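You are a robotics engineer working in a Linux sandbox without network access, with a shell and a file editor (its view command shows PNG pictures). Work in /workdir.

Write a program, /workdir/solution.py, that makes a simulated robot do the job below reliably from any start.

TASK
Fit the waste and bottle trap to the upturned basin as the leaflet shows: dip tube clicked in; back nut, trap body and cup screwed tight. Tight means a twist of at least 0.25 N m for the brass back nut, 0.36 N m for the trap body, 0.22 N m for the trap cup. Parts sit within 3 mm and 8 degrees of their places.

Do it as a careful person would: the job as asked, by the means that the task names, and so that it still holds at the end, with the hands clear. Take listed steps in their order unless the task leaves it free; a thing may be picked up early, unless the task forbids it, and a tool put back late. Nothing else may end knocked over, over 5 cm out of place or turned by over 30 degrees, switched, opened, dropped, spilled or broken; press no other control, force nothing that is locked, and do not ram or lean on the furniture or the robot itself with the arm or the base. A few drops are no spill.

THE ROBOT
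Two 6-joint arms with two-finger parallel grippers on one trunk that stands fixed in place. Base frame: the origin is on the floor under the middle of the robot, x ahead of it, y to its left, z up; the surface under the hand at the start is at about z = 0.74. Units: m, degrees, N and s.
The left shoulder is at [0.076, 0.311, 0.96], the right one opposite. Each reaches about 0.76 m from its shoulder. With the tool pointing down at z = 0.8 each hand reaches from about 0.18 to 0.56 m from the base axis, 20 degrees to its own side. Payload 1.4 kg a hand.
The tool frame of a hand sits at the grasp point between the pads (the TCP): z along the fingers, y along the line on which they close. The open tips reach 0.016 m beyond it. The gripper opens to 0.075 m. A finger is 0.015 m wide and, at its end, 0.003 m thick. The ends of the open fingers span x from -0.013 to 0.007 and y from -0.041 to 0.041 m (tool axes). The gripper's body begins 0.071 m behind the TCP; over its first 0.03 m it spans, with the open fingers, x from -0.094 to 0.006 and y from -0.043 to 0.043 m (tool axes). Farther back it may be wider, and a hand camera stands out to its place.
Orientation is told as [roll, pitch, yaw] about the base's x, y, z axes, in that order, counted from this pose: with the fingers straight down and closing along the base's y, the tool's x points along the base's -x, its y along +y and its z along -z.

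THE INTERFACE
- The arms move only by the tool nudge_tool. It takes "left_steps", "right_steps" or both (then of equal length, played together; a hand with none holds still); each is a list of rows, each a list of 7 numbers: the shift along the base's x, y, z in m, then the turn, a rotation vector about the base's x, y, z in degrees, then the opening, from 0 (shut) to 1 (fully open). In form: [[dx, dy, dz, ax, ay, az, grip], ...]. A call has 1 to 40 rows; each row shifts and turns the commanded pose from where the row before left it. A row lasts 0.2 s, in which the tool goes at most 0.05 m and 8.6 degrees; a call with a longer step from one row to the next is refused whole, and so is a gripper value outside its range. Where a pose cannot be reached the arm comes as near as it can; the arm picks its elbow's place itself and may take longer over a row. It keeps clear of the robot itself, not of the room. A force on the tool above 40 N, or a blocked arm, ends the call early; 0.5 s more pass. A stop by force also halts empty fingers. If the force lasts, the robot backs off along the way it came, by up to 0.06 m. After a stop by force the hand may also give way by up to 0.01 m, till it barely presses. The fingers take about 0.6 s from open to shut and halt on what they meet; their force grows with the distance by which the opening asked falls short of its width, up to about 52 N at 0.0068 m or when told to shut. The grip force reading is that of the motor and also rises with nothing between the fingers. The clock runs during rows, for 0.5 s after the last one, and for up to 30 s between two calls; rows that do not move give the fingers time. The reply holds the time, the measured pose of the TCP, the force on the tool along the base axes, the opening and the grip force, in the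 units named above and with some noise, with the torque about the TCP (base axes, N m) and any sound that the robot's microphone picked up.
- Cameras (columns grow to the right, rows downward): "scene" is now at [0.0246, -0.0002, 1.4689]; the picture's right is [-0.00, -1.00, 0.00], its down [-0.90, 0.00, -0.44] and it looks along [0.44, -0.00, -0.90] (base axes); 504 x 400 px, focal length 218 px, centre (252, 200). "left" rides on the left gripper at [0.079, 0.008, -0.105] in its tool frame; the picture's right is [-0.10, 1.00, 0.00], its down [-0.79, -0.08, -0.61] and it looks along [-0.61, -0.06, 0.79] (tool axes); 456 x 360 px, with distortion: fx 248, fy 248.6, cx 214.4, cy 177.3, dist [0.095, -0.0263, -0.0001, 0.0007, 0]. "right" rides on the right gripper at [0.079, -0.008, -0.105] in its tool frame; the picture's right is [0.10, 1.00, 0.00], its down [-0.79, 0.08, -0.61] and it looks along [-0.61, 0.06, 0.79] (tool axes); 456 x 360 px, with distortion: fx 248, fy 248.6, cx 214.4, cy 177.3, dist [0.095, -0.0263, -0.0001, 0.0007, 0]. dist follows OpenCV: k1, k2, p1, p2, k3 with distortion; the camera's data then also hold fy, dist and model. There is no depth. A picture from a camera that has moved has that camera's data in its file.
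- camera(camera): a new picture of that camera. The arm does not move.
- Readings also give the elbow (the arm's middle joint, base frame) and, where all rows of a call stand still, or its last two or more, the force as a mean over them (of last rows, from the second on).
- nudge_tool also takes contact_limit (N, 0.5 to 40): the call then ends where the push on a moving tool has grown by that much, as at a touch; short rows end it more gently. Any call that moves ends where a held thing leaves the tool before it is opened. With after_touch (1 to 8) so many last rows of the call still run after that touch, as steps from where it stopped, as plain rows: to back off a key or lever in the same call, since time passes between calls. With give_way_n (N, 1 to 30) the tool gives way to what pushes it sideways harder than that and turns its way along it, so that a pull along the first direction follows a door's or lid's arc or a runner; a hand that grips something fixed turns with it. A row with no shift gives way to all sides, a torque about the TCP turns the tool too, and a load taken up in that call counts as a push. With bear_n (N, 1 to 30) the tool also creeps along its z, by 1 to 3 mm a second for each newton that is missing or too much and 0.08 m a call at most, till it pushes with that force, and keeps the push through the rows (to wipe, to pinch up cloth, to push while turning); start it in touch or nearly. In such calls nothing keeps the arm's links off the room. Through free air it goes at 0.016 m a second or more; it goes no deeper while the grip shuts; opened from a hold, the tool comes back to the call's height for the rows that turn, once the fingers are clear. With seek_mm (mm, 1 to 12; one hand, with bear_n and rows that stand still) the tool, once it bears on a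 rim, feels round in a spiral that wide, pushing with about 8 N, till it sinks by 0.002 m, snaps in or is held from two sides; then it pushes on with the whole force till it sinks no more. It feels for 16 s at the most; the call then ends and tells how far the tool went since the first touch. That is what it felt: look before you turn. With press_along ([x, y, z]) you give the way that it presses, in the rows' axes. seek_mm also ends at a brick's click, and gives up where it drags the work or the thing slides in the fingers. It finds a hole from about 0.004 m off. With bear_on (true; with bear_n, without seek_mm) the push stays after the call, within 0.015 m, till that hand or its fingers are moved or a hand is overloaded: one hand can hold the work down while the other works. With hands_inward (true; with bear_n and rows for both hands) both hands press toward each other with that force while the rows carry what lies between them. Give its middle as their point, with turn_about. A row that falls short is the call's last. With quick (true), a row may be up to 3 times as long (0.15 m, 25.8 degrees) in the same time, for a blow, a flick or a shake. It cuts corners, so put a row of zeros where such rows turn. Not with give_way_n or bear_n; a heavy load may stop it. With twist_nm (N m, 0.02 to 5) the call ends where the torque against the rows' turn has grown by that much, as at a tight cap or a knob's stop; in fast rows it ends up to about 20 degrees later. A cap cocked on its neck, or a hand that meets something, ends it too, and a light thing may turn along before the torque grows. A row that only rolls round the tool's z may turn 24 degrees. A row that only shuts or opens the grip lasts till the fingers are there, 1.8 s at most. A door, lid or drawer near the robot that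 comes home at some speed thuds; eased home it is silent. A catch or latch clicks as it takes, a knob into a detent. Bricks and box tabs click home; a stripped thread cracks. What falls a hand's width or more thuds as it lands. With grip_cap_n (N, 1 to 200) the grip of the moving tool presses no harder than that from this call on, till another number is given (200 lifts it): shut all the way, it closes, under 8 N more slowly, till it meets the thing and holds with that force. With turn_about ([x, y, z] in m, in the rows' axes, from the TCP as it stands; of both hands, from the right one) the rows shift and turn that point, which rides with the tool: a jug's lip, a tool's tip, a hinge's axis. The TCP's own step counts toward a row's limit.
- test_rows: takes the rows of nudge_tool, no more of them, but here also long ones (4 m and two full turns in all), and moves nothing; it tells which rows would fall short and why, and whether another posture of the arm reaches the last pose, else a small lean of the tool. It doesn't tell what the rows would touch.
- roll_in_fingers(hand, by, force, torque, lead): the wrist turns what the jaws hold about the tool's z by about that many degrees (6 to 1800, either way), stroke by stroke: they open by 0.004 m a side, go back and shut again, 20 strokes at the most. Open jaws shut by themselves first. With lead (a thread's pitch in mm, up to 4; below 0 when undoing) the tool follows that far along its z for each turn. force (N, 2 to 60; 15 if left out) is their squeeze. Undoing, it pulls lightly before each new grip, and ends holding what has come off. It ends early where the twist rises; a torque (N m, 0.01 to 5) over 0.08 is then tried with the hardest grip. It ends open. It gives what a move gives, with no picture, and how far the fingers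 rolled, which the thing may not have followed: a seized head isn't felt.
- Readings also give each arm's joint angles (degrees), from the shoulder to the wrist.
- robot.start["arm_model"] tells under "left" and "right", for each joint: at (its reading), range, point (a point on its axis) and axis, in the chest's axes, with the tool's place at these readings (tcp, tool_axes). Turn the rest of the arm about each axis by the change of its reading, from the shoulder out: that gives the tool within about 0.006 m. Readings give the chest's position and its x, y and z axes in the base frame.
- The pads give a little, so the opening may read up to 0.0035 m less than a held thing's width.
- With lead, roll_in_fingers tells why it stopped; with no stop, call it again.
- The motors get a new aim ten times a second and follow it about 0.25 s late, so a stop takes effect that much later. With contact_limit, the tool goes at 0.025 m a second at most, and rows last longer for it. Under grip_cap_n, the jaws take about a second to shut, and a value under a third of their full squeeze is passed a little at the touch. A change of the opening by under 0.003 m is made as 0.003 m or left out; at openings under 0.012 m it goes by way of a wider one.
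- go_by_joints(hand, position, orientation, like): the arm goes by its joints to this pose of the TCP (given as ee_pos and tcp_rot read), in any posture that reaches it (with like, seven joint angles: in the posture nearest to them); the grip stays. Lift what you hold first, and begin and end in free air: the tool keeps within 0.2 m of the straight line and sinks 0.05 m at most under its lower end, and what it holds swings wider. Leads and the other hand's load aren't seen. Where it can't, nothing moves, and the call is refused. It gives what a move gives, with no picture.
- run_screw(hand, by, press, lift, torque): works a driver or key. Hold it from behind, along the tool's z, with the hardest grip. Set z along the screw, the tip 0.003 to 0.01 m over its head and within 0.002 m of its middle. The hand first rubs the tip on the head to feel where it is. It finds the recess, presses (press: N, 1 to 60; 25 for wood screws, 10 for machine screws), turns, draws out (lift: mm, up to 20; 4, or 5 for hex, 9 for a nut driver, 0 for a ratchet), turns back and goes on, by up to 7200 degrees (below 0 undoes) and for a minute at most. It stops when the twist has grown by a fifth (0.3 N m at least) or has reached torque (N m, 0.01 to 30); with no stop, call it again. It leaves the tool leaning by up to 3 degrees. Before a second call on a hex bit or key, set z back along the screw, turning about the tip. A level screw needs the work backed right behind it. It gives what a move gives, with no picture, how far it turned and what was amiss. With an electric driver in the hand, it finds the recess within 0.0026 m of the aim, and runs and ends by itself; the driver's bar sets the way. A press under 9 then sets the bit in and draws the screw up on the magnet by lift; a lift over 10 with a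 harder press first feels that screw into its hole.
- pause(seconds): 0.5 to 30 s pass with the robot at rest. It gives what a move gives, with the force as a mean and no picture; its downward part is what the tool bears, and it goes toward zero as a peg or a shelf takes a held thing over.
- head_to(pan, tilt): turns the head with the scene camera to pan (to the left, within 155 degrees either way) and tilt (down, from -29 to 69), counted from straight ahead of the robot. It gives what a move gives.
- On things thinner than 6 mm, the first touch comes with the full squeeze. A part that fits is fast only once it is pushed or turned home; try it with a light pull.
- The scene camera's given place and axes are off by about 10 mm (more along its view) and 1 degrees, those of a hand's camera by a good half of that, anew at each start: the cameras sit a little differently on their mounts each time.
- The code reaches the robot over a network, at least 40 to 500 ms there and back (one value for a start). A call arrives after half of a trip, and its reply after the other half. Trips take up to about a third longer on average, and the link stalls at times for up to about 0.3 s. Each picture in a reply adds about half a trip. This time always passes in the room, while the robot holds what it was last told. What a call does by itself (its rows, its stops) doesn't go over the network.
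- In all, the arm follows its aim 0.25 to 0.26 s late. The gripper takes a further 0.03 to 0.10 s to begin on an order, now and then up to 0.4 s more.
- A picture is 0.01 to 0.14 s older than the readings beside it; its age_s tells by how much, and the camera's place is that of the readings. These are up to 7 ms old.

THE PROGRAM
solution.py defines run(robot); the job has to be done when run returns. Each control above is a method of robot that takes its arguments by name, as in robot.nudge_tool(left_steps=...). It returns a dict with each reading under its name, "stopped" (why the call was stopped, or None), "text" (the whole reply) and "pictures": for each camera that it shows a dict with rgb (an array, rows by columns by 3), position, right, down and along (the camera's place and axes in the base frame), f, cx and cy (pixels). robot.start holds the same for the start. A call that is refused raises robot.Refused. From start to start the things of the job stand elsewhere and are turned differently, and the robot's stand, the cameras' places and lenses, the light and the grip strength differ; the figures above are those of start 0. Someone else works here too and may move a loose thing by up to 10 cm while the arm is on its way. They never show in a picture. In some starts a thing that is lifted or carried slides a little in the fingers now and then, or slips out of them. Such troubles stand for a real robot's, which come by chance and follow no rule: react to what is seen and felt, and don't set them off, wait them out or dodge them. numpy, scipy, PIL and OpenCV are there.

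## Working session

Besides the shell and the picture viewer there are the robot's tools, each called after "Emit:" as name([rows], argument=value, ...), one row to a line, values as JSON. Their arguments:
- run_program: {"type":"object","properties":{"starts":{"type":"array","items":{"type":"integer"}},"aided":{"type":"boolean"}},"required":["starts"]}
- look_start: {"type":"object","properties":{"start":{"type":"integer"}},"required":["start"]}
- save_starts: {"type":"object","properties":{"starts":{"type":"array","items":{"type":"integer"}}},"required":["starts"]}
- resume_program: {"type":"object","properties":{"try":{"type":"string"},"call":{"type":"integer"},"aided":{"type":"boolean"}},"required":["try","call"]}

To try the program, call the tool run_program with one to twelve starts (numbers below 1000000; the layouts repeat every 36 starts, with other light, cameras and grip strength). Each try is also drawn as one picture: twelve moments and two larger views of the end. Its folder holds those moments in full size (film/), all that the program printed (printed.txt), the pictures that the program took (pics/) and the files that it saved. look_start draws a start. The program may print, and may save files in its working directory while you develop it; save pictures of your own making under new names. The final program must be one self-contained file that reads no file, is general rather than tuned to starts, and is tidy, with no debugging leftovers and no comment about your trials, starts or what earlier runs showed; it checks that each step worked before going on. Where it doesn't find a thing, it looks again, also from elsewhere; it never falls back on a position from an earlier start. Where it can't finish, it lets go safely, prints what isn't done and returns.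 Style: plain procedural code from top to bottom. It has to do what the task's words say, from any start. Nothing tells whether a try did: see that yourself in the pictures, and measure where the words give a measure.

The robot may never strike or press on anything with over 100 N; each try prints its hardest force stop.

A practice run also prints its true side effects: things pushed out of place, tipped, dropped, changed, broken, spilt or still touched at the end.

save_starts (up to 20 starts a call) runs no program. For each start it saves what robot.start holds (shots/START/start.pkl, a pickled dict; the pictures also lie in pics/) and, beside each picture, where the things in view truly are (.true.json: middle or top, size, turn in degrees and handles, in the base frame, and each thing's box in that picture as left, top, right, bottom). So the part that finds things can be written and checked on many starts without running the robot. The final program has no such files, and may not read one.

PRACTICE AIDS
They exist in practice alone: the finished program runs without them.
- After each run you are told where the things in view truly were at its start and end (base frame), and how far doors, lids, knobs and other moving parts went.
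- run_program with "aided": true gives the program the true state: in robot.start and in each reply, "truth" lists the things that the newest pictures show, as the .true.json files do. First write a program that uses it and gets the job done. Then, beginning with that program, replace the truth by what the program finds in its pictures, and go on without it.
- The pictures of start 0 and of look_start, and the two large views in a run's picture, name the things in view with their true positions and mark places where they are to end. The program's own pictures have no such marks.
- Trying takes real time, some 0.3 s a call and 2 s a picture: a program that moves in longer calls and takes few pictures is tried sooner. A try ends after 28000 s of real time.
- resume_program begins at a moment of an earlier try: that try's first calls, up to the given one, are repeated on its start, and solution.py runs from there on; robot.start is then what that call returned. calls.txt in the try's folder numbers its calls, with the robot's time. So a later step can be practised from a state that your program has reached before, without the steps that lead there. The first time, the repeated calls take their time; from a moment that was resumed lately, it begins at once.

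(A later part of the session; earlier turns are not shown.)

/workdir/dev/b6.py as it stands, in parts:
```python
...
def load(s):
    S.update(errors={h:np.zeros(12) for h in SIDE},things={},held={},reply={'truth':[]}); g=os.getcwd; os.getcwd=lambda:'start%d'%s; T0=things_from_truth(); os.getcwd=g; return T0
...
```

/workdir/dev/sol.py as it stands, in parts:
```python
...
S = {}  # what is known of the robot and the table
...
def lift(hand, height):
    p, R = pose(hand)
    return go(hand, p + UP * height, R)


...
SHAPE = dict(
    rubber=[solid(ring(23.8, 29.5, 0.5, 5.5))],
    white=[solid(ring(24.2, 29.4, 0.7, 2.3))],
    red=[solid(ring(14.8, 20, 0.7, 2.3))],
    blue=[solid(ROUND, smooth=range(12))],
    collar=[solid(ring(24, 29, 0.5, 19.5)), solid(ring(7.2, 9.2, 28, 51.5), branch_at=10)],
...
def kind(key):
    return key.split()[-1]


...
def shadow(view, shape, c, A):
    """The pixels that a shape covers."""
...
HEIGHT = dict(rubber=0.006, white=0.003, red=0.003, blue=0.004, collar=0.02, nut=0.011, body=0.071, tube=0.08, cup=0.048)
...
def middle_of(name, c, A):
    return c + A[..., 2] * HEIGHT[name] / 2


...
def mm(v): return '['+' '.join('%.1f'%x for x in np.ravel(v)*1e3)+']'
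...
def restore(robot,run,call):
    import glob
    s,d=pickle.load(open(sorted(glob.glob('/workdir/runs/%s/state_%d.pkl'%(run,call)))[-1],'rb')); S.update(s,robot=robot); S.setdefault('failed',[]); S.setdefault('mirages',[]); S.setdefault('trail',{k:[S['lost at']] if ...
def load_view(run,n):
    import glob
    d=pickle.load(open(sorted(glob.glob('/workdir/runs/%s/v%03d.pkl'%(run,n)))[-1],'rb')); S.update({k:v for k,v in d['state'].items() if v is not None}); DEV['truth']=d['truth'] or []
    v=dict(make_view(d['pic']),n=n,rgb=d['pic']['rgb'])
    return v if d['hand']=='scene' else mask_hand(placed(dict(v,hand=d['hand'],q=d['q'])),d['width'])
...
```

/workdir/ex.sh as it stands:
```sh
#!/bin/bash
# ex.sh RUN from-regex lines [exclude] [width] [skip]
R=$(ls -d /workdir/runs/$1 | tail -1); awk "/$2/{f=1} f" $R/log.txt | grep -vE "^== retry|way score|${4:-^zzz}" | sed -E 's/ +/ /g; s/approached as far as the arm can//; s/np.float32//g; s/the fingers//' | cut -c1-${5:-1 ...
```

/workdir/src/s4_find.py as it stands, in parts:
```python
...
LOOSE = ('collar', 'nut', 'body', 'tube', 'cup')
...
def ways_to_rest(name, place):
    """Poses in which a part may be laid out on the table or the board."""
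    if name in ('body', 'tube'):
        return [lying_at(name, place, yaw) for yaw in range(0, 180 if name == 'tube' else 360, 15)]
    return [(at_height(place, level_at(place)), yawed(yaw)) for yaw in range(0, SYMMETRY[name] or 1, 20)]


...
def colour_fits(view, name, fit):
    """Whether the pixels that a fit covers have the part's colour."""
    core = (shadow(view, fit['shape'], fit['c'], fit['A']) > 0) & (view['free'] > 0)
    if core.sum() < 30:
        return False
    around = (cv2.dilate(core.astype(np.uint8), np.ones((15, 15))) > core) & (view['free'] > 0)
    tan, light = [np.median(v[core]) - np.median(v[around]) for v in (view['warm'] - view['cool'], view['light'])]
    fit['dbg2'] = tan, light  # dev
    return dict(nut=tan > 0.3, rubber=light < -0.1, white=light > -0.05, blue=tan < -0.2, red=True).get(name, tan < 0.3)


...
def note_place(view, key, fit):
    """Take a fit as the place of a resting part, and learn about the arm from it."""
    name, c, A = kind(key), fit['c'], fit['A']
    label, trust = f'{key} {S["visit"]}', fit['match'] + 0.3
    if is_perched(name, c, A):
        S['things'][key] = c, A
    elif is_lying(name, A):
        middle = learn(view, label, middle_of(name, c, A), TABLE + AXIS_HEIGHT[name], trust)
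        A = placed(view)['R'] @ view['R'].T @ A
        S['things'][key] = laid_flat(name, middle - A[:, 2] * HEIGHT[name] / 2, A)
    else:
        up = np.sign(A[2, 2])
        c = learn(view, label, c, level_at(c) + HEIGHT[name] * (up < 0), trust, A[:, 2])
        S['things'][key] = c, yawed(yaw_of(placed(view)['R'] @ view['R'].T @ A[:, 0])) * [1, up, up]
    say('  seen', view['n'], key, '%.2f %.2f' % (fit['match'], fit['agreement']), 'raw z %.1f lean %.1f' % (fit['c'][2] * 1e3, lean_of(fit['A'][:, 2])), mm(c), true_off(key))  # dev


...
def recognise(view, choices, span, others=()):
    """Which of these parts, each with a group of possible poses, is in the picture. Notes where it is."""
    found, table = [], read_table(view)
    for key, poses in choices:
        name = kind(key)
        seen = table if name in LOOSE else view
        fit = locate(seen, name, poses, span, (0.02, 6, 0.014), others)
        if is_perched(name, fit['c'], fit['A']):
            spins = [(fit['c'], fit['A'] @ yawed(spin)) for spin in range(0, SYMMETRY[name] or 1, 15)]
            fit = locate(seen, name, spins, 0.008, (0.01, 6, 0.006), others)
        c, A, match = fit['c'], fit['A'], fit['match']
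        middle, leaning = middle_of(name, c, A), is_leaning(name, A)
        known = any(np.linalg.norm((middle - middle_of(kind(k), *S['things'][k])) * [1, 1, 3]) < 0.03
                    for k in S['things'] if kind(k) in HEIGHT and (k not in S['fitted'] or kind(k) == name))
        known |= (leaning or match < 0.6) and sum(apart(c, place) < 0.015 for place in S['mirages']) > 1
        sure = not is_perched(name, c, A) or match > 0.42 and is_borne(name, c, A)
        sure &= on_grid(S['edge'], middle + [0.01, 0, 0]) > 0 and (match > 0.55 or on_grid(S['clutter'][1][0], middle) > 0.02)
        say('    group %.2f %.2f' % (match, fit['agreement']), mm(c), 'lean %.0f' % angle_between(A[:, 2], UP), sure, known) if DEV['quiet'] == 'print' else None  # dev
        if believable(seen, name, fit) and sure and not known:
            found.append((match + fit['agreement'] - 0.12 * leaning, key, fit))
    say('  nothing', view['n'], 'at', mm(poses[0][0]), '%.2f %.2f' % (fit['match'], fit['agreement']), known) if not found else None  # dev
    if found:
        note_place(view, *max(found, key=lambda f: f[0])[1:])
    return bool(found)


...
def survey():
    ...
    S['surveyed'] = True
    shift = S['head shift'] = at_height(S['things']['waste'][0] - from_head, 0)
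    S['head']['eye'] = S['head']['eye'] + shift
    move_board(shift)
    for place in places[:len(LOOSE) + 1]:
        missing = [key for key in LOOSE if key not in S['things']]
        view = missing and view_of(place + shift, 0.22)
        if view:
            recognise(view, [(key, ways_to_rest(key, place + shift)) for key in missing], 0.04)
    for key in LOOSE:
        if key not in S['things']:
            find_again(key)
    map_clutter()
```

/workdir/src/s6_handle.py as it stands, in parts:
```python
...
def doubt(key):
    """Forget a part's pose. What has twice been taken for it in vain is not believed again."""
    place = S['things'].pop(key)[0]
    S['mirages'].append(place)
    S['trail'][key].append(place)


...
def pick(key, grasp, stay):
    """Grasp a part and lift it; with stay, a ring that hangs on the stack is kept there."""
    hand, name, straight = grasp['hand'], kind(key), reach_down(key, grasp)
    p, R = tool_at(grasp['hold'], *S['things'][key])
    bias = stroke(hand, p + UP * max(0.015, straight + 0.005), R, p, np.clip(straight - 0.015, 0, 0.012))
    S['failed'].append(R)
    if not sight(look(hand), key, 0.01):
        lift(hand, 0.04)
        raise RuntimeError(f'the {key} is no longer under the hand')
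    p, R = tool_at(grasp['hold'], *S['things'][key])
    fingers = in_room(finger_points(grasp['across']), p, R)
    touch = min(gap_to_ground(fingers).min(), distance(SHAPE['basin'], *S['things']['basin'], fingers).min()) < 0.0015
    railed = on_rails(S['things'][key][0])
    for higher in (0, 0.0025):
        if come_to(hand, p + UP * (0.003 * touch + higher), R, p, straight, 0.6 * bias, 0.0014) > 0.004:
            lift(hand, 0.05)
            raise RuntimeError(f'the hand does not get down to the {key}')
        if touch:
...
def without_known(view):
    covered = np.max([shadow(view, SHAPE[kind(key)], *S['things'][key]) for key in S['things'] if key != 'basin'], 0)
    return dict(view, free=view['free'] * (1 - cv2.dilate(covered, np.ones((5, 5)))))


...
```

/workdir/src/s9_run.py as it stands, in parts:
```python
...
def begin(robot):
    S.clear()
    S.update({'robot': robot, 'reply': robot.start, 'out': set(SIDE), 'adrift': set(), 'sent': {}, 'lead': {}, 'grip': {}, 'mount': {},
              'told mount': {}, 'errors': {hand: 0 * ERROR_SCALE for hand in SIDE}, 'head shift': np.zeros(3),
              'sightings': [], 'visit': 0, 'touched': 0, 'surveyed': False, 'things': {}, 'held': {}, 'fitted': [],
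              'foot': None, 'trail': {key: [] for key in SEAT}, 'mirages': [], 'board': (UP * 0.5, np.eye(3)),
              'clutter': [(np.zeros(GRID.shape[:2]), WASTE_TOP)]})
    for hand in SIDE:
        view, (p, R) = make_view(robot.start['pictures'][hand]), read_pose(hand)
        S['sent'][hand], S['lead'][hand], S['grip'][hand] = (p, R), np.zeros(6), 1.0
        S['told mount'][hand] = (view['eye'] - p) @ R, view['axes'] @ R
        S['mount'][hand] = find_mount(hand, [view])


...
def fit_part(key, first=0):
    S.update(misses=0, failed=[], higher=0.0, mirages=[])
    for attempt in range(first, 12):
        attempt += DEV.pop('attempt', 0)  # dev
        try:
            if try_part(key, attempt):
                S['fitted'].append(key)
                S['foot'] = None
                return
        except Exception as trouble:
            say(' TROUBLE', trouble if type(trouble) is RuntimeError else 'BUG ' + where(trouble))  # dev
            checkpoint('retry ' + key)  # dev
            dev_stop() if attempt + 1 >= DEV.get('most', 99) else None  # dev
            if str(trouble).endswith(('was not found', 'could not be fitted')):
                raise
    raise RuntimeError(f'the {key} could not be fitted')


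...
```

```bash
cd /workdir; ./ex.sh 091_start112 '== white call' 45 'viewpoint|stack |truly' 120
```

```text
== white call 229 t548 13:23 cpu 41
 plan white left cost 9/1 tilt -25 hd 39 -> [300.0 80.0] up
 seen 62 white 0.87 1.00 raw z 753.3 lean 2.2 [309.9 373.6 753.7] {off -2 -6 0 y-115/59}
 plan white left cost 15/5 tilt 40 hd 33 -> [300.0 80.0] up
 seen 63 white 0.57 1.00 raw z 753.4 lean 0.5 [310.9 375.8 753.9] {off -1 -4 0 y-115/49}
 seen 64 white 0.59 1.00 raw z 754.0 lean 0.2 [311.7 376.7 754.1] {off -0 -3 1 y-115/50}
 held 65 0.51 [-0.0 -0.1 -0.3] tip 1.6 w 58.0 
 held 66 0.43 [-0.3 0.5 0.1] tip 2.8 w 58.0 
 plan white right cost 18/12 tilt 35 hd 2
 seen 67 white 0.63 1.00 raw z 740.9 lean 0.7 [302.9 85.3 740.5] {off -2 -1 1 y135/59}
 seen 68 white 0.62 1.00 raw z 740.2 lean 0.4 [301.7 85.4 740.0] {off -3 -1 0 y135/60}
 held 69 0.60 [-0.5 -0.3 0.1] tip 0.6 w 58.0 
 held 70 0.48 [0.2 0.1 0.5] tip 0.9 w 58.0 
 waste 70 right 1.00 1.00 [0.6 4.2 -1.0] z 871.0 raw 869.5 b 0.20
 held 71 0.51 [0.0 0.1 -0.0] tip 0.4 w 58.0 
 waste 71 right 0.47 0.46 [0.7 0.2 1.3] z 872.2 raw 872.2 b 0.20
 !! c271 stopped in row 6 (right hand): the held thing left the tool
 held 72 0.00 [0.0 0.0 0.0] tip 0.0 w 28.6 unseen
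 TROUBLE the white slipped out of 
 waste 73 right 0.71 0.71 [0.0 -2.3 -1.2] z 871.0 raw 872.0 b 0.18
 seated white 73 False 0.38 [1.0 1.2 -1.5] lean 3.2 {71 -34 810 t169 y20} ((-0.0068707466), (-1.1144836))
 waste 74 right 0.88 0.88 [-0.3 1.3 0.4] z 871.4 raw 869.3 b 0.18
 seated white 74 False 0.48 [1.7 -0.7 -3.1] lean 1.8 {71 -34 810 t169 y20} ((-0.015798926), (-1.0074811))
 waste 75 right 0.85 0.85 [0.2 -2.5 -0.2] z 871.3 raw 868.7 b 0.17
 seated white 75 False 0.45 [1.1 1.1 -0.3] lean 1.3 {71 -34 810 t169 y20} ((-0.01411438), (-1.0690696))
 find again white [612.3 -159.6 909.2] [609.5 -159.4 875.1] [301.7 85.4 740.0]
 nothing 76 at [611.8 -163.0 844.1] 0.52 1.00 False
 seen 76 white 0.68 1.00 raw z 804.1 lean 11.1 [684.7 -194.5 804.1] {off -6 -9 -4 y20/-6}
 plan white right cost 33/19 tilt 42 hd -16
 seen 77 white 0.50 1.00 raw z 799.7 lean 12.4 [699.5 -199.6 799.7] {off 9 -14 -9 y20/-6}
 plan white right cost 31/17 tilt 47 hd 14
 seen 78 white 0.50 1.00 raw z 806.9 lean 11.2 [683.0 -197.0 806.9] {off -8 -11 -2 y20/25}
 plan white right cost 26/13 tilt 40 hd -15
 seen 79 white 0.48 1.00 raw z 800.2 lean 12.6 [696.2 -198.5 800.2] {off 5 -13 -8 y20/-4}
 plan white right cost 32/13 tilt 54 hd 25
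 NOT seen 80 white 0.50 1.00 ((0.003213644), (-0.3139391)) {off 5 -13 -8 y20/35}
 find again white [696.2 -198.5 800.2] [612.3 -159.6 909.2] [609.5 -159.4 875.1] [301.7 85.4 740.0]
 seen 81 white 0.47 1.00 raw z 843.7 lean 39.8 [615.8 -157.1 843.7] {off -75 28 35 y20/1}
 plan white right cost 8/1 tilt 71 hd 53
 NOT seen 82 white 0.18 1.00 None {off -75 28 35 y20/53}
 find again white [615.8 -157.1 843.7] [696.2 -198.5 800.2] [612.3 -159.6 909.2] [609.5 -159.4 875.1]
 seen 83 white 0.57 1.00 raw z 842.1 lean 41.5 [617.2 -156.2 842.1] {off -74 29 33 y20/0}
 plan white right cost 8/0 tilt 71 hd 44
 NOT seen 84 white 0.32 1.00 None {off -74 29 33 y20/42}
 TROUBLE the white does not stay where it is seen
```

```bash
cd /workdir; for f in runs/0[89]*/log.txt; do n=$(echo $f | sed -E 's/.*start([0-9]+).*/\1/'); awk -v L=$((n%36)) '/^== [a-z ]+ call/ && !/retry/ {first=1} /^ plan/ && first {first=0; if ($0 ~ /(rubber|white|red|blue).*->/) {k=$2; if(k=="first"||k=="second")k=k"R"; print L, k}}' $f; done | sort -n | uniq -c | tr '\n' ';' | sed -E 's/ +/ /g'; echo; ./ex.sh 091_start112 '== first rubber call' 70 'viewpoint|stack |truly|seen|held|waste' 120 | head -16;  ./ex.sh 091_start112 'white does not stay' 30 'viewpoint|stack |truly|waste|nothing' 120 | head -20
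```

```text
 2 4 firstR; 4 4 secondR; 4 4 white;
== first rubber call 43 t87 13:19 cpu 14
 plan first rubber left cost 9/1 tilt -25 hd 60 -> [300.0 80.0] up
 plan first rubber right cost 29/22 tilt 40 hd 8
 aside 38
 TROUBLE the first rubber slipped out of 
 find again first rubber [358.6 37.7 787.2] [271.7 313.5 811.6] [270.5 300.8 754.4]
 nothing 20 at [357.7 37.7 748.6] 0.19 1.00 False
board [315.4 362.6 740.0] 65 0.07
 plan first rubber right cost 23/17 tilt 40 hd -0
 aside 43
 TROUBLE the first rubber slipped out of 
 find again first rubber [359.7 37.4 789.1] [273.9 304.6 812.7] [269.4 300.2 754.1]
 nothing 27 at [358.7 37.4 748.6] 0.09 1.00 False
board [315.6 362.9 740.0] 65 0.06
 plan first rubber right cost 27/15 tilt 50 hd 29
 down
 TROUBLE the white does not stay where it is seen
 seated white 85 False 0.29 [1.6 -1.3 0.0] lean 1.7 {71 -34 810 t169 y20} None
 seated white 86 False 0.44 [0.1 -0.6 -2.5] lean 3.5 {71 -34 810 t169 y20} ((-0.0197711), (-1.0207586))
 seated white 87 False 0.42 [0.8 1.0 -0.1] lean 1.5 {71 -34 810 t169 y20} ((-0.01201582), (-1.1078081))
 find again white [617.2 -156.2 842.1] [615.8 -157.1 843.7] [696.2 -198.5 800.2] [612.3 -159.6 909.2]
 seen 88 white 0.53 1.00 raw z 813.1 lean 6.8 [674.5 -196.9 813.1] {off -16 -11 5 y20/-5}
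 plan white right cost 25/12 tilt 43 hd -25
 seen 89 white 0.62 1.00 raw z 815.2 lean 10.4 [663.1 -187.2 815.2] {off -28 -1 7 y20/-14}
 plan white right cost 24/11 tilt 40 hd -25
 seen 90 white 0.59 1.00 raw z 809.5 lean 10.1 [675.0 -191.6 809.5] {off -16 -6 1 y20/-14}
 plan white right cost 30/16 tilt 43 hd -24
 seen 91 white 0.41 1.00 raw z 806.1 lean 10.1 [687.6 -201.2 806.1] {off -3 -15 -2 y20/-15}
 plan white right cost 30/13 tilt 49 hd 25
 seen 92 white 0.55 1.00 raw z 804.9 lean 12.0 [687.6 -193.5 804.9] {off -3 -8 -4 y20/36}
 seen 93 white 0.45 1.00 raw z 804.9 lean 12.3 [685.5 -195.0 804.9] {off -5 -9 -4 y20/36}
 reanchor [ 0.5 1. 0.1 1.8 0.5 -0.2]
 OFF [2.3 -2.2 0.2] [0.3 0.3 0.5 0.9 0.3 0.1]
 !! c351 stopped in row 6 (right hand): the held thing left the tool
 held 94 0.00 [0.0 0.0 0.0] tip 0.0 w 35.5 unseen
 TROUBLE the white slipped out of 
```

```bash
cd /workdir; ./ex.sh 091_start127 '== red call' 75 'viewpoint|truly' 130
```

```text
== red call 378 t985 13:27 cpu 34
 plan red left cost 3/2 tilt 25 hd 86
 seen 72 red 0.64 1.00 raw z 752.6 lean 1.2 [441.5 323.6 753.3] {off -8 5 -0 y-90/90}
 seen 73 red 0.62 1.00 raw z 752.1 lean 1.0 [441.3 322.3 752.7] {off -9 3 -1 y-90/89}
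 held 74 0.55 [2.7 0.0 -0.1] tip 0.2 w 23.2 
 held 75 0.49 [0.1 -0.0 -0.4] tip 0.5 w 23.2 
 stack 75 0.60 107 [-3.3 -1.8 -0.9] raw [-3.3 -1.7 -1.2] lean 0.3
 held 76 0.47 [0.0 -0.1 0.0] tip 0.1 w 23.2 
 stack 76 0.63 117 [2.4 2.8 1.8] raw [2.5 2.7 1.8] lean 0.8
 pinched 41.2
 pinched 41.2
 stack 77 0.57 102 [-1.2 -2.6 -1.2] raw [-0.6 -2.5 -1.8] lean 0.5
 seated red 77 False 0.03 [0.0 6.8 -7.6] lean 1.1 {-55 -18 811 t180 y43} None
 stack 78 0.56 115 [0.0 -1.1 1.0] raw [-0.0 -1.1 1.7] lean 1.0
 seated red 78 False 0.16 [-2.0 6.2 1.4] lean 1.3 {-55 -18 811 t180 y43} None
 stack 79 0.66 118 [-0.4 0.2 -0.4] raw [-0.5 0.1 0.1] lean 0.5
 seated red 79 False 0.12 [-4.8 -3.2 -3.5] lean 0.9 {-55 -18 811 t180 y43} None
 stack 80 0.54 103 [-0.4 1.5 -0.3] raw [-0.4 1.6 -0.4] lean 0.5
 seated red 80 False 0.09 [-7.3 -6.9 -0.1] lean 0.1 {-55 -18 811 t180 y43} None
 stack 81 0.56 113 [0.3 -1.4 0.6] raw [0.1 -1.2 1.1] lean 1.0
 seated red 81 False 0.15 [-2.2 6.5 1.7] lean 1.4 {-55 -18 811 t180 y43} None
 stack 82 0.64 117 [-0.1 0.1 -0.2] raw [-0.3 0.0 0.2] lean 0.4
 seated red 82 False 0.16 [-0.5 -4.1 -7.3] lean 0.6 {-55 -18 811 t180 y43} None
 find again red [520.7 88.3 869.6] [519.8 89.4 879.0] [441.3 322.3 752.7]
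 nothing 83 at [520.5 88.5 872.7] 0.40 1.00 False
 nothing 83 at [520.0 88.5 815.9] 0.42 1.00 False
 nothing 84 at [520.5 88.5 872.7] 0.58 1.00 False
 seen 84 red 0.74 1.00 raw z 810.3 lean 2.7 [465.8 68.0 810.3] {off -7 -3 1 y43/-4}
 plan red left cost 10/9 tilt 23 hd 55
 seen 85 red 0.75 1.00 raw z 811.9 lean 0.9 [466.9 70.0 811.9] {off -6 -1 2 y43/25}
 seen 86 red 0.78 1.00 raw z 811.1 lean 0.6 [468.4 72.5 811.1] {off -5 1 2 y43/25}
 held 87 0.49 [1.1 0.1 -0.1] tip 0.7 w 23.9 
 held 88 0.58 [0.0 -0.3 -0.1] tip 0.5 w 23.9 
 stack 88 0.66 89 [0.6 3.4 -1.0] raw [1.2 3.2 -1.6] lean 0.5
 held 89 0.42 [0.1 -0.1 0.0] tip 0.1 w 23.9 
 stack 89 0.64 111 [1.2 0.0 1.3] raw [1.3 -0.1 1.3] lean 0.9
 pinched 41.2
 pinched 41.2
 stack 90 0.43 111 [-2.8 -2.3 -0.7] raw [-3.2 -2.4 -0.3] lean 0.4
 seated red 90 True 0.67 [1.4 0.9 -1.3] lean 0.6 {0 0 870 t180 y10} 
== body call 485 t1295 13:29 cpu 45
 plan body right cost 6/0 tilt 40 hd 0 -> [360.0 -100.0] up
 seen 91 body 0.62 0.97 raw z 765.4 lean 88.5 [608.3 -109.6 765.4] {off -6 5 0 y-72/-160}
 seen 92 body 0.64 1.00 raw z 765.6 lean 88.3 [608.0 -109.5 765.6] {off -6 6 0 y-72/-160}
 !! c496 stopped in row 11 (right hand): the held thing left the tool
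 held 93 0.00 [0.0 0.0 0.0] tip 0.0 w 21.1 unseen
 TROUBLE the body slipped out of 
 stack 94 0.50 115 [-2.3 2.6 0.7] raw [-2.8 2.6 1.3] lean 0.3
 seated red 94 True 0.68 [0.3 0.2 -0.8] lean 1.8 {0 0 870 t180 y10} 
 find again body [608.8 -110.7 821.3] [606.1 -110.1 769.4] [606.1 -110.1 769.4]
 nothing 95 at [588.5 -110.7 756.9] 0.32 0.89 False
 seen 97 body 0.32 0.94 raw z 806.2 lean 5.8 [536.0 -139.7 810.9] {off -18 -4 9 y-82/-79}
 plan body right cost 35/6 tilt 53 hd -8 -> [457.8 -250.7] lying
 NOT seen 98 body 0.18 0.87 None {off -18 -4 9 y-82/-79}
 find again body [536.0 -139.7 810.9] [608.8 -110.7 821.3] [606.1 -110.1 769.4] [606.1 -110.1 769.4]
 seen 99 body 0.32 0.96 raw z 800.4 lean 4.4 [535.1 -140.8 810.9] {off -19 -5 9 y-82/-79}
 plan body right cost 35/6 tilt 53 hd -8 -> [457.8 -250.7] lying
 NOT seen 100 body 0.19 0.84 None {off -19 -5 9 y-82/-79}
 find again body [535.1 -140.8 810.9] [536.0 -139.7 810.9] [608.8 -110.7 821.3] [606.1 -110.1 769.4]
 nothing 101 at [514.7 -140.8 756.9] 0.32 0.92 True
 nothing 102 at [588.5 -110.7 756.9] 0.34 0.86 False
 nothing 104 at [519.6 -176.0 756.9] 0.39 0.97 True
 nothing 105 at [659.6 80.0 756.9] 0.21 0.79 False
 nothing 106 at [599.6 -340.0 756.9] 0.59 0.79 False
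 nothing 107 at [400.5 -484.0 769.4] 0.26 0.86 False
 nothing 108 at [459.6 -140.0 756.9] 0.47 0.78 True
 nothing 109 at [599.6 -140.0 756.9] 0.25 0.96 True
 nothing 110 at [459.6 -300.0 756.9] 0.26 0.93 False
 nothing 111 at [459.6 20.0 756.9] 0.15 0.60 False
 nothing 112 at [599.6 -300.0 756.9] 0.48 0.86 False
 nothing 113 at [599.6 20.0 756.9] 0.23 0.81 False
 nothing 114 at [319.6 -140.0 756.9] 0.24 0.60 False
 nothing 115 at [304.5 -300.0 769.4] 0.22 0.55 False
 nothing 116 at [304.5 20.0 769.4] 0.15 0.60 False
 nothing 117 at [444.5 -460.0 769.4] 0.20 0.82 False
```

```bash
cd /workdir; grep -n -A200 '== body call' runs/091_start127/log.txt | grep -E 'seen|plan|TROUBLE|bad' | sed -E 's/ +/ /g' | cut -c1-120 | sed -n '11,34p'; python3 dev/show.py 091_start127 3 1 0 92 95 97 98 99 106
```

```text
170- NOT seen 100 body 0.19 0.84 None {off -19 -5 9 y-82/-79}
195- seen 125 body 0.32 0.57 raw z 801.7 lean 83.0 [335.8 251.4 801.7] {off -176 427 0 y-82/1}
196- plan body right cost 35/3 tilt 46 hd -62 -> [369.2 -134.3] lying
197- NOT seen 126 body 0.17 0.59 None {off -176 427 0 y-82/1}
207- seen 136 body 0.46 0.60 raw z 762.6 lean 84.5 [337.2 318.2 762.6] {off -185 455 0 y-82/1}
208- plan body left cost 44/12 tilt -19 hd -3 -> [360.0 -100.0] up
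209- seen 137 body 0.41 0.60 raw z 764.9 lean 87.6 [342.1 322.1 764.9] {off -180 459 0 y-82/0}
210- NOT seen 138 body 0.27 0.60 None {off -180 459 0 y-82/0}
211- TROUBLE the body is no longer under the hand
215- plan body left cost 35/3 tilt -19 hd -4 -> [360.0 -100.0] up
216- seen 140 body 0.46 0.60 raw z 758.6 lean 89.1 [342.3 312.4 758.6] {off -181 448 0 y-82/0}
217- NOT seen 141 body 0.28 0.60 None {off -181 448 0 y-82/0}
218- TROUBLE the body is no longer under the hand
222- plan body left cost 40/8 tilt -19 hd -2 -> [360.0 -100.0] up
223- seen 143 body 0.40 0.60 raw z 764.5 lean 88.6 [341.9 318.2 764.5] {off -180 455 0 y-82/1}
224- seen 144 body 0.31 0.60 raw z 774.4 lean 89.5 [344.8 325.3 774.4] {off -175 461 0 y-82/1}
225- bad width 0.0
226- bad width 0.0
227- TROUBLE the fingers missed the body
231- plan body left cost 42/9 tilt -19 hd -3 -> [360.0 -100.0] up
232- seen 146 body 0.44 0.60 raw z 759.9 lean 89.3 [342.9 311.0 759.9] {off -180 447 0 y-82/0}
233- plan body left cost 41/9 tilt -19 hd -1 -> [360.0 -100.0] up
234- seen 147 body 0.41 0.60 raw z 766.0 lean 89.2 [343.0 311.3 766.0] {off -179 447 0 y-82/0}
235- NOT seen 148 body 0.28 0.60 None {off -179 447 0 y-82/0}
```

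View /workdir/dev/z.png

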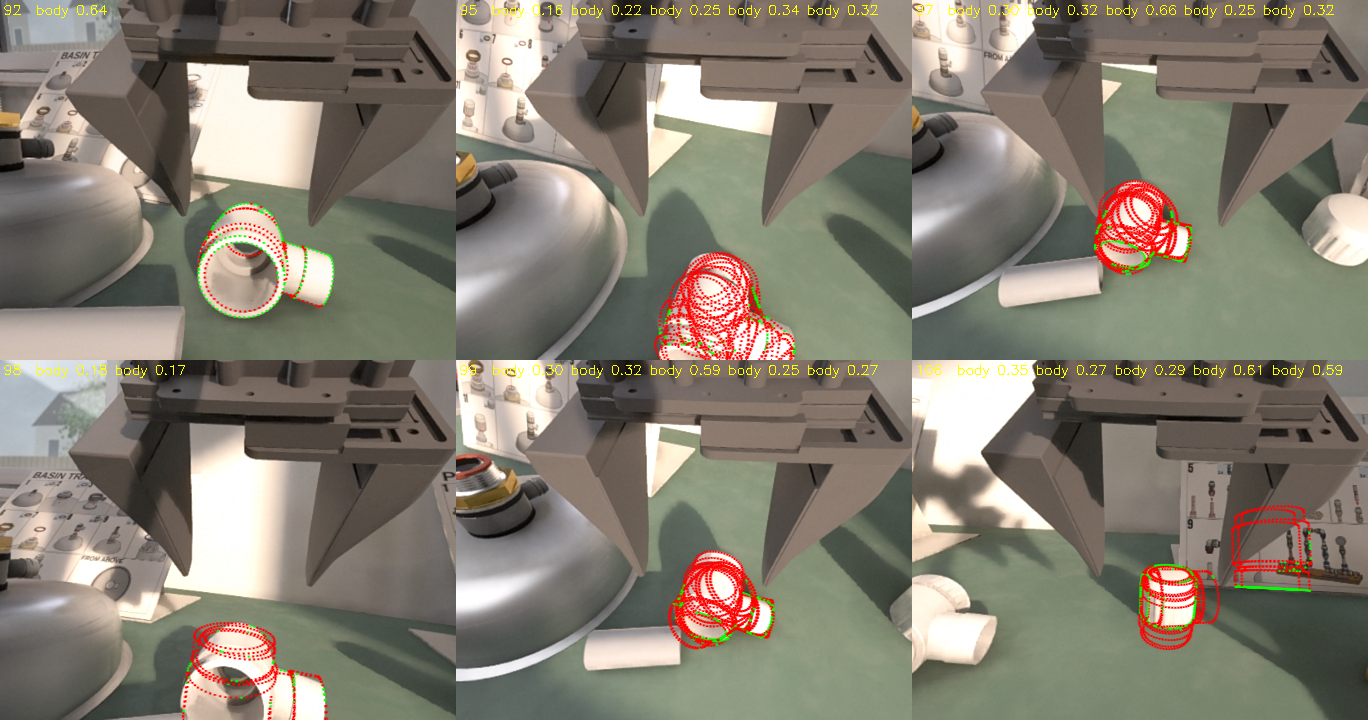

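```bash
cd /workdir; ls runs/091_start127/state_* | tr '\n' ' ' | sed 's/runs.091_start127.//g'; cat dev/e7.py; sed -n '/^def ways_to_rest(/,/^def is_borne/p' src/s4_find.py
```

```text
state_121.pkl state_154.pkl state_186.pkl state_378.pkl state_43.pkl state_485.pkl state_497.pkl state_657.pkl state_668.pkl state_686.pkl state_700.pkl state_711.pkl state_728.pkl state_814.pkl state_83.pkl from sol import *
import sys,time,glob,sol
R,key=sys.argv[1:3]; key=key.replace('_',' ')
call=max(int(f.split('_')[-1][:-4]) for f in glob.glob('/workdir/runs/%s*/state_*.pkl'%R))
for a in sys.argv[3:]:
    restore(None,R,call); DEV['quiet']='print'
    n=int(a.rstrip('b')); v=load_view(R,n); S.update(mirages=[],sightings=[],visit=0,touched=0,surveyed=True); S['things'].pop(key,None); t=time.time()
    def note_place(view,key,fit):
        S['things'][key]=fit['c'],fit['A']; print('FOUND',n,'%.2f %.2f %d'%(fit['match'],fit['agreement'],fit['seen']),mm(fit['c']),'lean %.0f'%angle_between(fit['A'][:,2],UP),true_off(key))
    sol.note_place=note_place
    if a.endswith('b'): recognise(v,[(key,ways_to_hang(key))],0.025,stack()) or recognise(without_known(v),[(key,g) for g in ways_to_fall(kind(key),on_axis(0.81))],0.09)
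    else:
        d=v['axes'][2]; p,Rr=v['p'],v['R']; g=Rr@unit(np.array([-0.37,0,0.93])); place=v['eye']+g*(0.74-v['eye'][2])/g[2]
        recognise(without_known(v),[(key,g) for g in ways_to_fall(kind(key),at_height(place,level_at(place)))],0.1)
def ways_to_rest(name, place):
    """Poses in which a part may be laid out on the table or the board."""
    if name in ('body', 'tube'):
        return [lying_at(name, place, yaw) for yaw in range(0, 180 if name == 'tube' else 360, 15)]
    return [(at_height(place, level_at(place)), yawed(yaw)) for yaw in range(0, SYMMETRY[name] or 1, 20)]


def overturned(name, c, A):
    """A part's pose when it is upside down in the same place."""
    return c + A[:, 2] * HEIGHT[name], A * [1, -1, -1]


def ways_to_fall(name, place):
    """Groups of poses in which a part may have come to rest at this place and height: any side up, or leaning."""
    yaws, tipped = range(0, 360, 15), lambda degrees: turn([0, np.radians(degrees), 0])
    groups = [[yawed(yaw) for yaw in range(0, SYMMETRY[name] or 1, 20)]]
    if name in THREAD_START:
        groups.append([A @ tipped(180) for A in groups[0]])
    if name in DROOP:
        groups.append([lying_at(name, place, yaw, side)[1] for yaw in yaws for side in (1, -1)[:1 + (name == 'body')]])
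    if name == 'body':
        groups.append([yawed(yaw) @ tipped(lean) for yaw in yaws for lean in (35, 157)])
    elif name not in DROOP:
        spins = dict(nut=(0, 30), collar=(0, 90, 180, 270)).get(name, (0,))
        groups.append([yawed(yaw) @ tipped(lean) @ yawed(spin) for lean, step in ((18, 60), (36, 36), (54, 30), (75, 24))
                       for yaw in range(0, 360, step) for spin in spins])
    middles = [[(place - A[:, 2] * HEIGHT[name] / 2, A) for A in group] for group in groups]
    return [[(c + UP * (place[2] - part_points(name, c, A)[:, 2].min()), A) for c, A in group] for group in middles]


def ways_to_hang(key):
    """Poses in which a part may have stuck on the waste."""
    name = kind(key)
    leans = [np.eye(3)] + [turn(np.radians(lean) * v) for lean in (12, 26, 42) for v in yawed(np.arange(0, 360, 60))[..., 0]]
    return [(on_axis(z), B @ yawed(yaw)) for z in (SEAT[key] + 0.003, TOP[key] - 0.012)
            for B in leans[:7 if SYMMETRY[name] else None] for yaw in range(0, SYMMETRY[name] or 1, 30)]


def is_leaning(name, A):
    return 10 < lean_of(A[:, 2]) < (70 if name in DROOP else 91)


def is_perched(name, c, A):
    """Whether a part lies otherwise than flat on the table or the board."""
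    return is_leaning(name, A) or apart(c, S['things']['basin'][0]) < 0.115


def is_borne(name, c, A):
```

```bash
cd /workdir/dev; python3 e7.py 091_start127 body 97 99 101 104 2>&1 | cut -c1-110
```

```text
    group 0.31 0.92 [537.3 -130.1 728.2] lean 5 True False
    group 0.29 0.95 [537.4 -138.1 807.2] lean 174 True False
    group 0.66 0.98 [582.2 -126.7 765.1] lean 89 True True
    group 0.30 0.93 [546.2 -154.8 805.1] lean 150 False False
FOUND 97 0.31 0.92 159 [537.3 -130.1 728.2] lean 5 {off -18 3 -4 y-82/-78}
    group 0.29 0.93 [542.3 -136.0 718.6] lean 3 True False
    group 0.33 0.96 [541.9 -138.4 800.2] lean 176 True False
    group 0.66 0.97 [582.5 -129.2 764.1] lean 88 True True
    group 0.30 0.93 [541.3 -152.8 801.3] lean 157 False False
FOUND 99 0.33 0.96 165 [541.9 -138.4 800.2] lean 176 {off -14 -1 -2 y-82/-79}
    group 0.29 0.92 [539.5 -136.1 724.9] lean 3 True False
    group 0.31 0.97 [541.3 -138.1 802.1] lean 176 True False
    group 0.65 0.97 [582.7 -129.2 764.3] lean 89 True True
    group 0.30 0.93 [540.1 -152.0 804.8] lean 159 False False
FOUND 101 0.31 0.97 162 [541.3 -138.1 802.1] lean 176 {off -15 -0 -0 y-82/-79}
    group 0.26 0.91 [535.9 -127.4 724.5] lean 6 True False
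    group 0.26 0.96 [537.4 -136.7 808.9] lean 176 True False
    group 0.53 0.99 [581.5 -125.8 767.2] lean 91 True True
    group 0.26 0.92 [526.3 -119.4 743.3] lean 36 False False
  nothing 104 at [518.1 -177.4 756.9] 0.26 0.92 False
```

```bash
cd /workdir/dev; python3 -c "
from sol import *
restore(None,'091_start127',497)
for k,(c,A) in S['things'].items():
    if kind(k) in HEIGHT: print(k,mm(middle_of(kind(k),c,A)))
"; grep -E 'seen|nothing|again' ../runs/091_start127/log.txt | head -9 | cut -c1-110
```

```text
blue [441.3 422.3 756.0]
tube [479.9 -93.3 756.0]
cup [571.6 -128.5 764.5]
first rubber [519.5 89.6 813.0]
collar [519.5 89.6 826.0]
second rubber [519.5 89.6 839.0]
white [519.5 89.6 843.3]
nut [519.5 89.6 850.0]
red [519.5 89.6 870.8]
  seen 10 collar 0.81 1.00 raw z 739.9 lean 2.0 [435.6 -190.6 740.3] {off -6 -3 0 y-19/-17}
  seen 11 body 0.73 0.92 raw z 764.6 lean 88.6 [606.3 -116.5 764.6] {off -7 -1 0 y-72/-161}
  seen 12 nut 0.72 0.99 raw z 741.4 lean 1.8 [428.8 -338.7 740.2] {off -7 -2 1 y-141/39}
  seen 13 tube 0.92 1.00 raw z 756.2 lean 89.9 [498.0 -129.0 756.2] {off -4 -2 0 y-154/116}
  seen 14 cup 0.44 0.74 raw z 758.4 lean 7.9 [571.6 -128.5 740.5] {off -59 213 0 y-16/0}
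  seen 15 first rubber 0.78 1.00 raw z 750.6 lean 0.2 [353.0 278.9 753.2] {off -5 -1 -1 y-90/-89}
  seen 16 first rubber 0.79 1.00 raw z 752.7 lean 0.2 [352.3 281.4 753.5] {off -6 1 -0 y-90/-89}
  seen 17 first rubber 0.79 1.00 raw z 753.2 lean 0.2 [351.6 278.5 753.8] {off -6 -2 -0 y-90/-89}
  seen 25 collar 0.64 0.99 raw z 746.3 lean 1.7 [431.1 -193.4 741.1] {off -11 -6 1 y-19/-18}
```

```bash
cd /workdir/dev; sed -n '/^def make_view(/,/^def /p' ../src/s2_vision.py | head -14; python3 -c "
from sol import *
import sol
restore(None,'091_start127',728)
for n,(x,y) in ((137,(230,260)),(140,(230,260)),(92,(310,275)),(97,(230,215))):
    v=load_view('091_start127',n); t=v['warm']-v['cool']
    print(n,np.median(t[y-10:y+10,x-10:x+10]).round(2),np.percentile(t,[10,20,50,80]).round(2), 'fingers',np.median(t[v['free']==0]).round(2))
"
```

```text
def make_view(picture):
    rgb = picture['rgb'].astype(np.float32)
    tint = np.log(cv2.GaussianBlur(rgb, (0, 0), 1.0) + 4)
    return dict(edge_maps(cv2.GaussianBlur(np.sqrt(rgb + 8) * 16, (0, 0), 0.8)), grey=rgb.mean(2),
                linear=cv2.GaussianBlur((rgb / 255) ** 2.2, (0, 0), 0.5),
                warm=tint[..., 0] - tint[..., 1], cool=tint[..., 2] - tint[..., 1], light=tint.mean(2),
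                eye=np.array(picture['position'], float),
                axes=Rotation.from_matrix([picture['right'], picture['down'], picture['along']]).as_matrix(),
                f=np.array([picture['f'], picture.get('fy', picture['f'])]),
                centre=np.array([picture['cx'], picture['cy']]), k=np.array(picture.get('dist', [0, 0]))[:2],
                free=np.pad(np.ones(np.subtract(rgb.shape[:2], 6), np.float32), 3))


def project(view, X):
137 0.02 [-0.14 -0.1   0.11  0.64] fingers 0.06
140 -0.02 [-0.16 -0.13  0.07  0.59] fingers 0.09
92 0.28 [0.05 0.1  0.16 0.27] fingers 0.26
97 0.12 [0.01 0.07 0.13 0.24] fingers 0.23
```

```bash
cd /workdir/dev; sed -n '/^def show_fit(/,/^def /p' ../src/devtools.py | cut -c1-220; sed -n '/^def mask_hand(/,/^def /p' ../src/s2_vision.py; sed -n '/^def load_view(/,/^def /p' ../src/devtools.py | cut -c1-200
```

```text
def show_fit(view,name,fit):
    if DEV['quiet']: return
    with open('fits.pkl','ab') as f: pickle.dump((view['n'],name,fit['c'],fit['A'],fit['match'],*fit['dbg']),f)
def tr(name,near=None):
def mask_hand(view, opening):
    free = view['free'].copy()
    finger = np.vstack([FINGER, FINGER_ROOT]) + [0, opening / 2, 0]
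    for corners in (finger, finger * [1, -1, 1], PALM):
        cv2.fillPoly(free, [np.round(project(view, corners @ view['R'].T + view['p'])).astype(np.int32)], 0)
    return dict(view, free=cv2.erode(free, np.ones((5, 5), np.uint8)))


def look(hand):
def load_view(run,n):
    import glob
    d=pickle.load(open(sorted(glob.glob('/workdir/runs/%s/v%03d.pkl'%(run,n)))[-1],'rb')); S.update({k:v for k,v in d['state'].items() if v is not None}); DEV['truth']=d['truth'] or []
    v=dict(make_view(d['pic']),n=n,rgb=d['pic']['rgb'])
    return v if d['hand']=='scene' else mask_hand(placed(dict(v,hand=d['hand'],q=d['q'])),d['width'])
def true_off(key):
```

```bash
cd /workdir/dev; cat > i5.py <<'EOT'
from sol import *
import glob,re,pickle,os,sol
out=[]
for d in sorted(glob.glob('/workdir/runs/09[01]_start*')):
    run=d.split('/')[-1]; st=sorted(glob.glob(d+'/state_*.pkl'))[0]; restore(None,run,int(st.split('_')[-1][:-4]))
    fits={}
    with open(d+'/fits.pkl','rb') as f:
        while True:
            try: x=pickle.load(f); fits.setdefault((x[0],x[1]),[]).append(x)
            except EOFError: break
    for l in open(d+'/log.txt'):
        m=re.match(r'  seen (\d+) (collar|body|tube|cup|white) ([\d.]+) .*off (-?\d+) (-?\d+)',l)
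        if not m: continue
        n,name=int(m.group(1)),m.group(2); x=min(fits[n,name],key=lambda x:abs(x[4]-float(m.group(3))))
        v=load_view(run,n); t=v['warm']-v['cool']; core=(shadow(v,SHAPE[name],x[2],x[3])>0)&(v['free']>0)
        out.append((name,np.hypot(int(m.group(4)),int(m.group(5)))<40,np.median(t[core])-np.median(t[v['free']==0])))
for name in 'collar body tube cup white'.split():
    for good in (True,False):
        a=np.array([o[2] for o in out if o[0]==name and o[1]==good])
        if len(a): print(name,good,len(a),np.percentile(a,[0,5,50,95,100]).round(2))
EOT
timeout 280 python3 i5.py
```

```text
collar True 88 [-0.11 -0.09 -0.07 -0.03 -0.01]
body True 142 [-0.15 -0.04  0.    0.03  0.06]
body False 16 [0.43 0.45 0.54 0.61 0.62]
tube True 147 [-0.1  -0.09 -0.05 -0.02  0.01]
tube False 7 [0.02 0.02 0.03 0.09 0.09]
cup True 69 [-0.08 -0.03  0.    0.02  0.03]
cup False 1 [-0.13 -0.13 -0.13 -0.13 -0.13]
white True 70 [-0.13 -0.09 -0.01  0.06  0.08]
white False 2 [-0.03 -0.03 -0.02 -0.02 -0.02]
```

```bash
cd /workdir; cat > /tmp/e2.py <<'EOT'
import sys; sys.path.insert(0,'dev'); from ed import *
sub('s2_vision.py',"""    return dict(view, free=cv2.erode(free, np.ones((5, 5), np.uint8)))
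""","""    neutral = np.median((view['warm'] - view['cool'])[free == 0])  # the fingers are grey
    return dict(view, free=cv2.erode(free, np.ones((5, 5), np.uint8)), neutral=neutral)
""")
sub('s4_find.py',"""    return dict(nut=tan > 0.3, rubber=light < -0.1, white=light > -0.05, blue=tan < -0.2, red=True).get(name, tan < 0.3)
""","""    grey = np.median((view['warm'] - view['cool'])[core]) - view['neutral'] < 0.25
    return dict(nut=tan > 0.3, rubber=light < -0.1, white=light > -0.05, blue=tan < -0.2, red=True).get(name, grey)
""")
sub('s4_find.py',"""        known = any(np.linalg.norm((middle - middle_of(kind(k), *S['things'][k])) * [1, 1, 3]) < 0.03
                    for k in S['things'] if kind(k) in HEIGHT and (k not in S['fitted'] or kind(k) == name))
""","""        rivals = [k for k in S['things'] if kind(k) in HEIGHT and (k not in S['fitted'] or kind(k) == name) and
                  np.linalg.norm((middle - middle_of(kind(k), *S['things'][k])) * [1, 1, 3 * (k not in LOOSE or k in S['fitted'])]) < 0.03]
        known = any(k in S['fitted'] or S['match'].get(k, 1) > match - 0.15 for k in rivals)
""")
sub('s4_find.py',"""0.12 * leaning, key, fit))""","""0.12 * leaning, key, fit, rivals))""")
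sub('s4_find.py',"""        note_place(view, *max(found, key=lambda f: f[0])[1:])
""","""        _, key, fit, rivals = max(found, key=lambda f: f[0])
        for rival in rivals:  # it was taken for another part, on worse grounds
            del S['things'][rival]
        note_place(view, key, fit)
""")
sub('s4_find.py',"""    label, trust = f'{key} {S["visit"]}', fit['match'] + 0.3
""","""    label, trust = f'{key} {S["visit"]}', fit['match'] + 0.3
    S['match'][key] = max(fit['match'], S['match'].get(key, 0))
""")
sub('s4_find.py',"recognise(view, [(key, ways_to_rest(key, place + shift)) for key in missing], 0.04)","recognise(without_known(view), [(key, ways_to_rest(key, place + shift)) for key in missing], 0.04)")
sub('s9_run.py',"'foot': None,","'foot': None, 'match': {},")
sub('s6_handle.py',"""        lift(hand, 0.04)
        raise RuntimeError(f'the {key} is no longer under the hand')""","""        lift(hand, 0.04)
        doubt(key)
        raise RuntimeError(f'the {key} is no longer under the hand')""")
sub('s9_run.py',"""            if str(trouble).endswith(('was not found', 'could not be fitted')):
                raise
""","""            if str(trouble).endswith('was not found'):
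                S['mirages'], searches = [], searches + 1
            if searches > 1 or str(trouble).endswith('could not be fitted'):
                raise
""")
sub('s9_run.py',"""higher=0.0, mirages=[])
""","""higher=0.0, mirages=[])
    searches = 0
""")
EOT
python3 /tmp/e2.py; sed -n '/^def restore(/,/^def /p' src/devtools.py | cut -c1-250; ./ex.sh 091_start110 '== red call' 60 'viewpoint|stack |truly|nothing|board|find again' 100 | head -32
```

```text
def restore(robot,run,call):
    import glob
    s,d=pickle.load(open(sorted(glob.glob('/workdir/runs/%s/state_%d.pkl'%(run,call)))[-1],'rb')); S.update(s,robot=robot); S.setdefault('failed',[]); S.setdefault('mirages',[]); S.setdefault('trail',{k:[S['lost at']] if S.get('lost at') is not None 
def load_view(run,n):
== red call 411 t1030 13:27 cpu 37
 plan red left cost 8/4 tilt 35 hd -61
 seen 77 red 0.64 1.00 raw z 752.0 lean 1.9 [607.4 304.4 753.1] {off 0 -2 -0 y-65/-60}
 seen 78 red 0.60 1.00 raw z 754.4 lean 1.0 [605.7 306.3 754.0] {off -1 0 1 y-65/-60}
 held 79 0.00 [0.0 0.0 0.0] tip 0.0 w 24.9 unseen
 TROUBLE the red slipped out of 
 seen 81 red 0.60 1.00 raw z 751.9 lean 1.7 [597.9 304.7 753.8] {off -2 3 0 y-59/0}
 plan red left cost 15/13 tilt 30 hd -41
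 seen 82 red 0.60 1.00 raw z 754.1 lean 1.8 [599.3 301.9 754.0] {off -1 -0 1 y-59/-40}
 seen 83 red 0.58 1.00 raw z 754.0 lean 0.9 [597.5 302.6 753.8] {off -3 1 0 y-59/-40}
 !! c442 stopped in row 6 (left hand): the held thing left the tool
 held 84 0.00 [0.0 0.0 0.0] tip 0.0 w 22.8 unseen
 TROUBLE the red slipped out of 
 seen 86 red 0.64 1.00 raw z 752.2 lean 1.0 [593.9 307.0 753.8] {off -3 2 0 y-57/0}
 plan red left cost 14/12 tilt 25 hd -1
 seen 87 red 0.53 1.00 raw z 754.9 lean 1.2 [595.0 307.8 754.2] {off -2 3 1 y-57/0}
 seen 88 red 0.55 1.00 raw z 754.0 lean 0.5 [593.6 307.8 753.8] {off -3 3 0 y-57/0}
 held 89 0.00 [0.0 0.0 0.0] tip 0.0 w 22.2 unseen
 TROUBLE the red slipped out of 
 seen 91 red 0.59 1.00 raw z 754.7 lean 2.2 [596.8 306.9 754.1] {off -4 1 1 y-54/0}
 plan red left cost 17/16 tilt 25 hd -21
 seen 92 red 0.60 1.00 raw z 754.7 lean 0.8 [598.8 307.3 754.3] {off -2 1 1 y-54/-20}
 seen 93 red 0.59 1.00 raw z 754.2 lean 0.2 [597.0 307.7 754.0] {off -4 2 0 y-54/-20}
 !! c489 stopped in row 6 (left hand): the held thing left the tool
 held 94 0.63 [-0.9 0.2 -0.6] tip 1.1 w 29.1 
 held 95 0.00 [0.0 0.0 0.0] tip 0.0 w 20.4 unseen
 TROUBLE the red slipped out of 
 seen 97 red 0.66 1.00 raw z 755.8 lean 1.0 [601.5 305.3 754.3] {off -5 1 1 y-26/0}
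 plan red left cost 18/15 tilt 30 hd 20
 seen 98 red 0.52 1.00 raw z 755.7 lean 0.8 [602.4 304.8 754.4] {off -4 1 1 y-26/20}
 seen 99 red 0.51 1.00 raw z 754.1 lean 1.0 [601.3 307.2 753.9] {off -5 3 0 y-26/21}
 held 100 0.00 [0.0 0.0 0.0] tip 0.0 w 20.1 unseen
```

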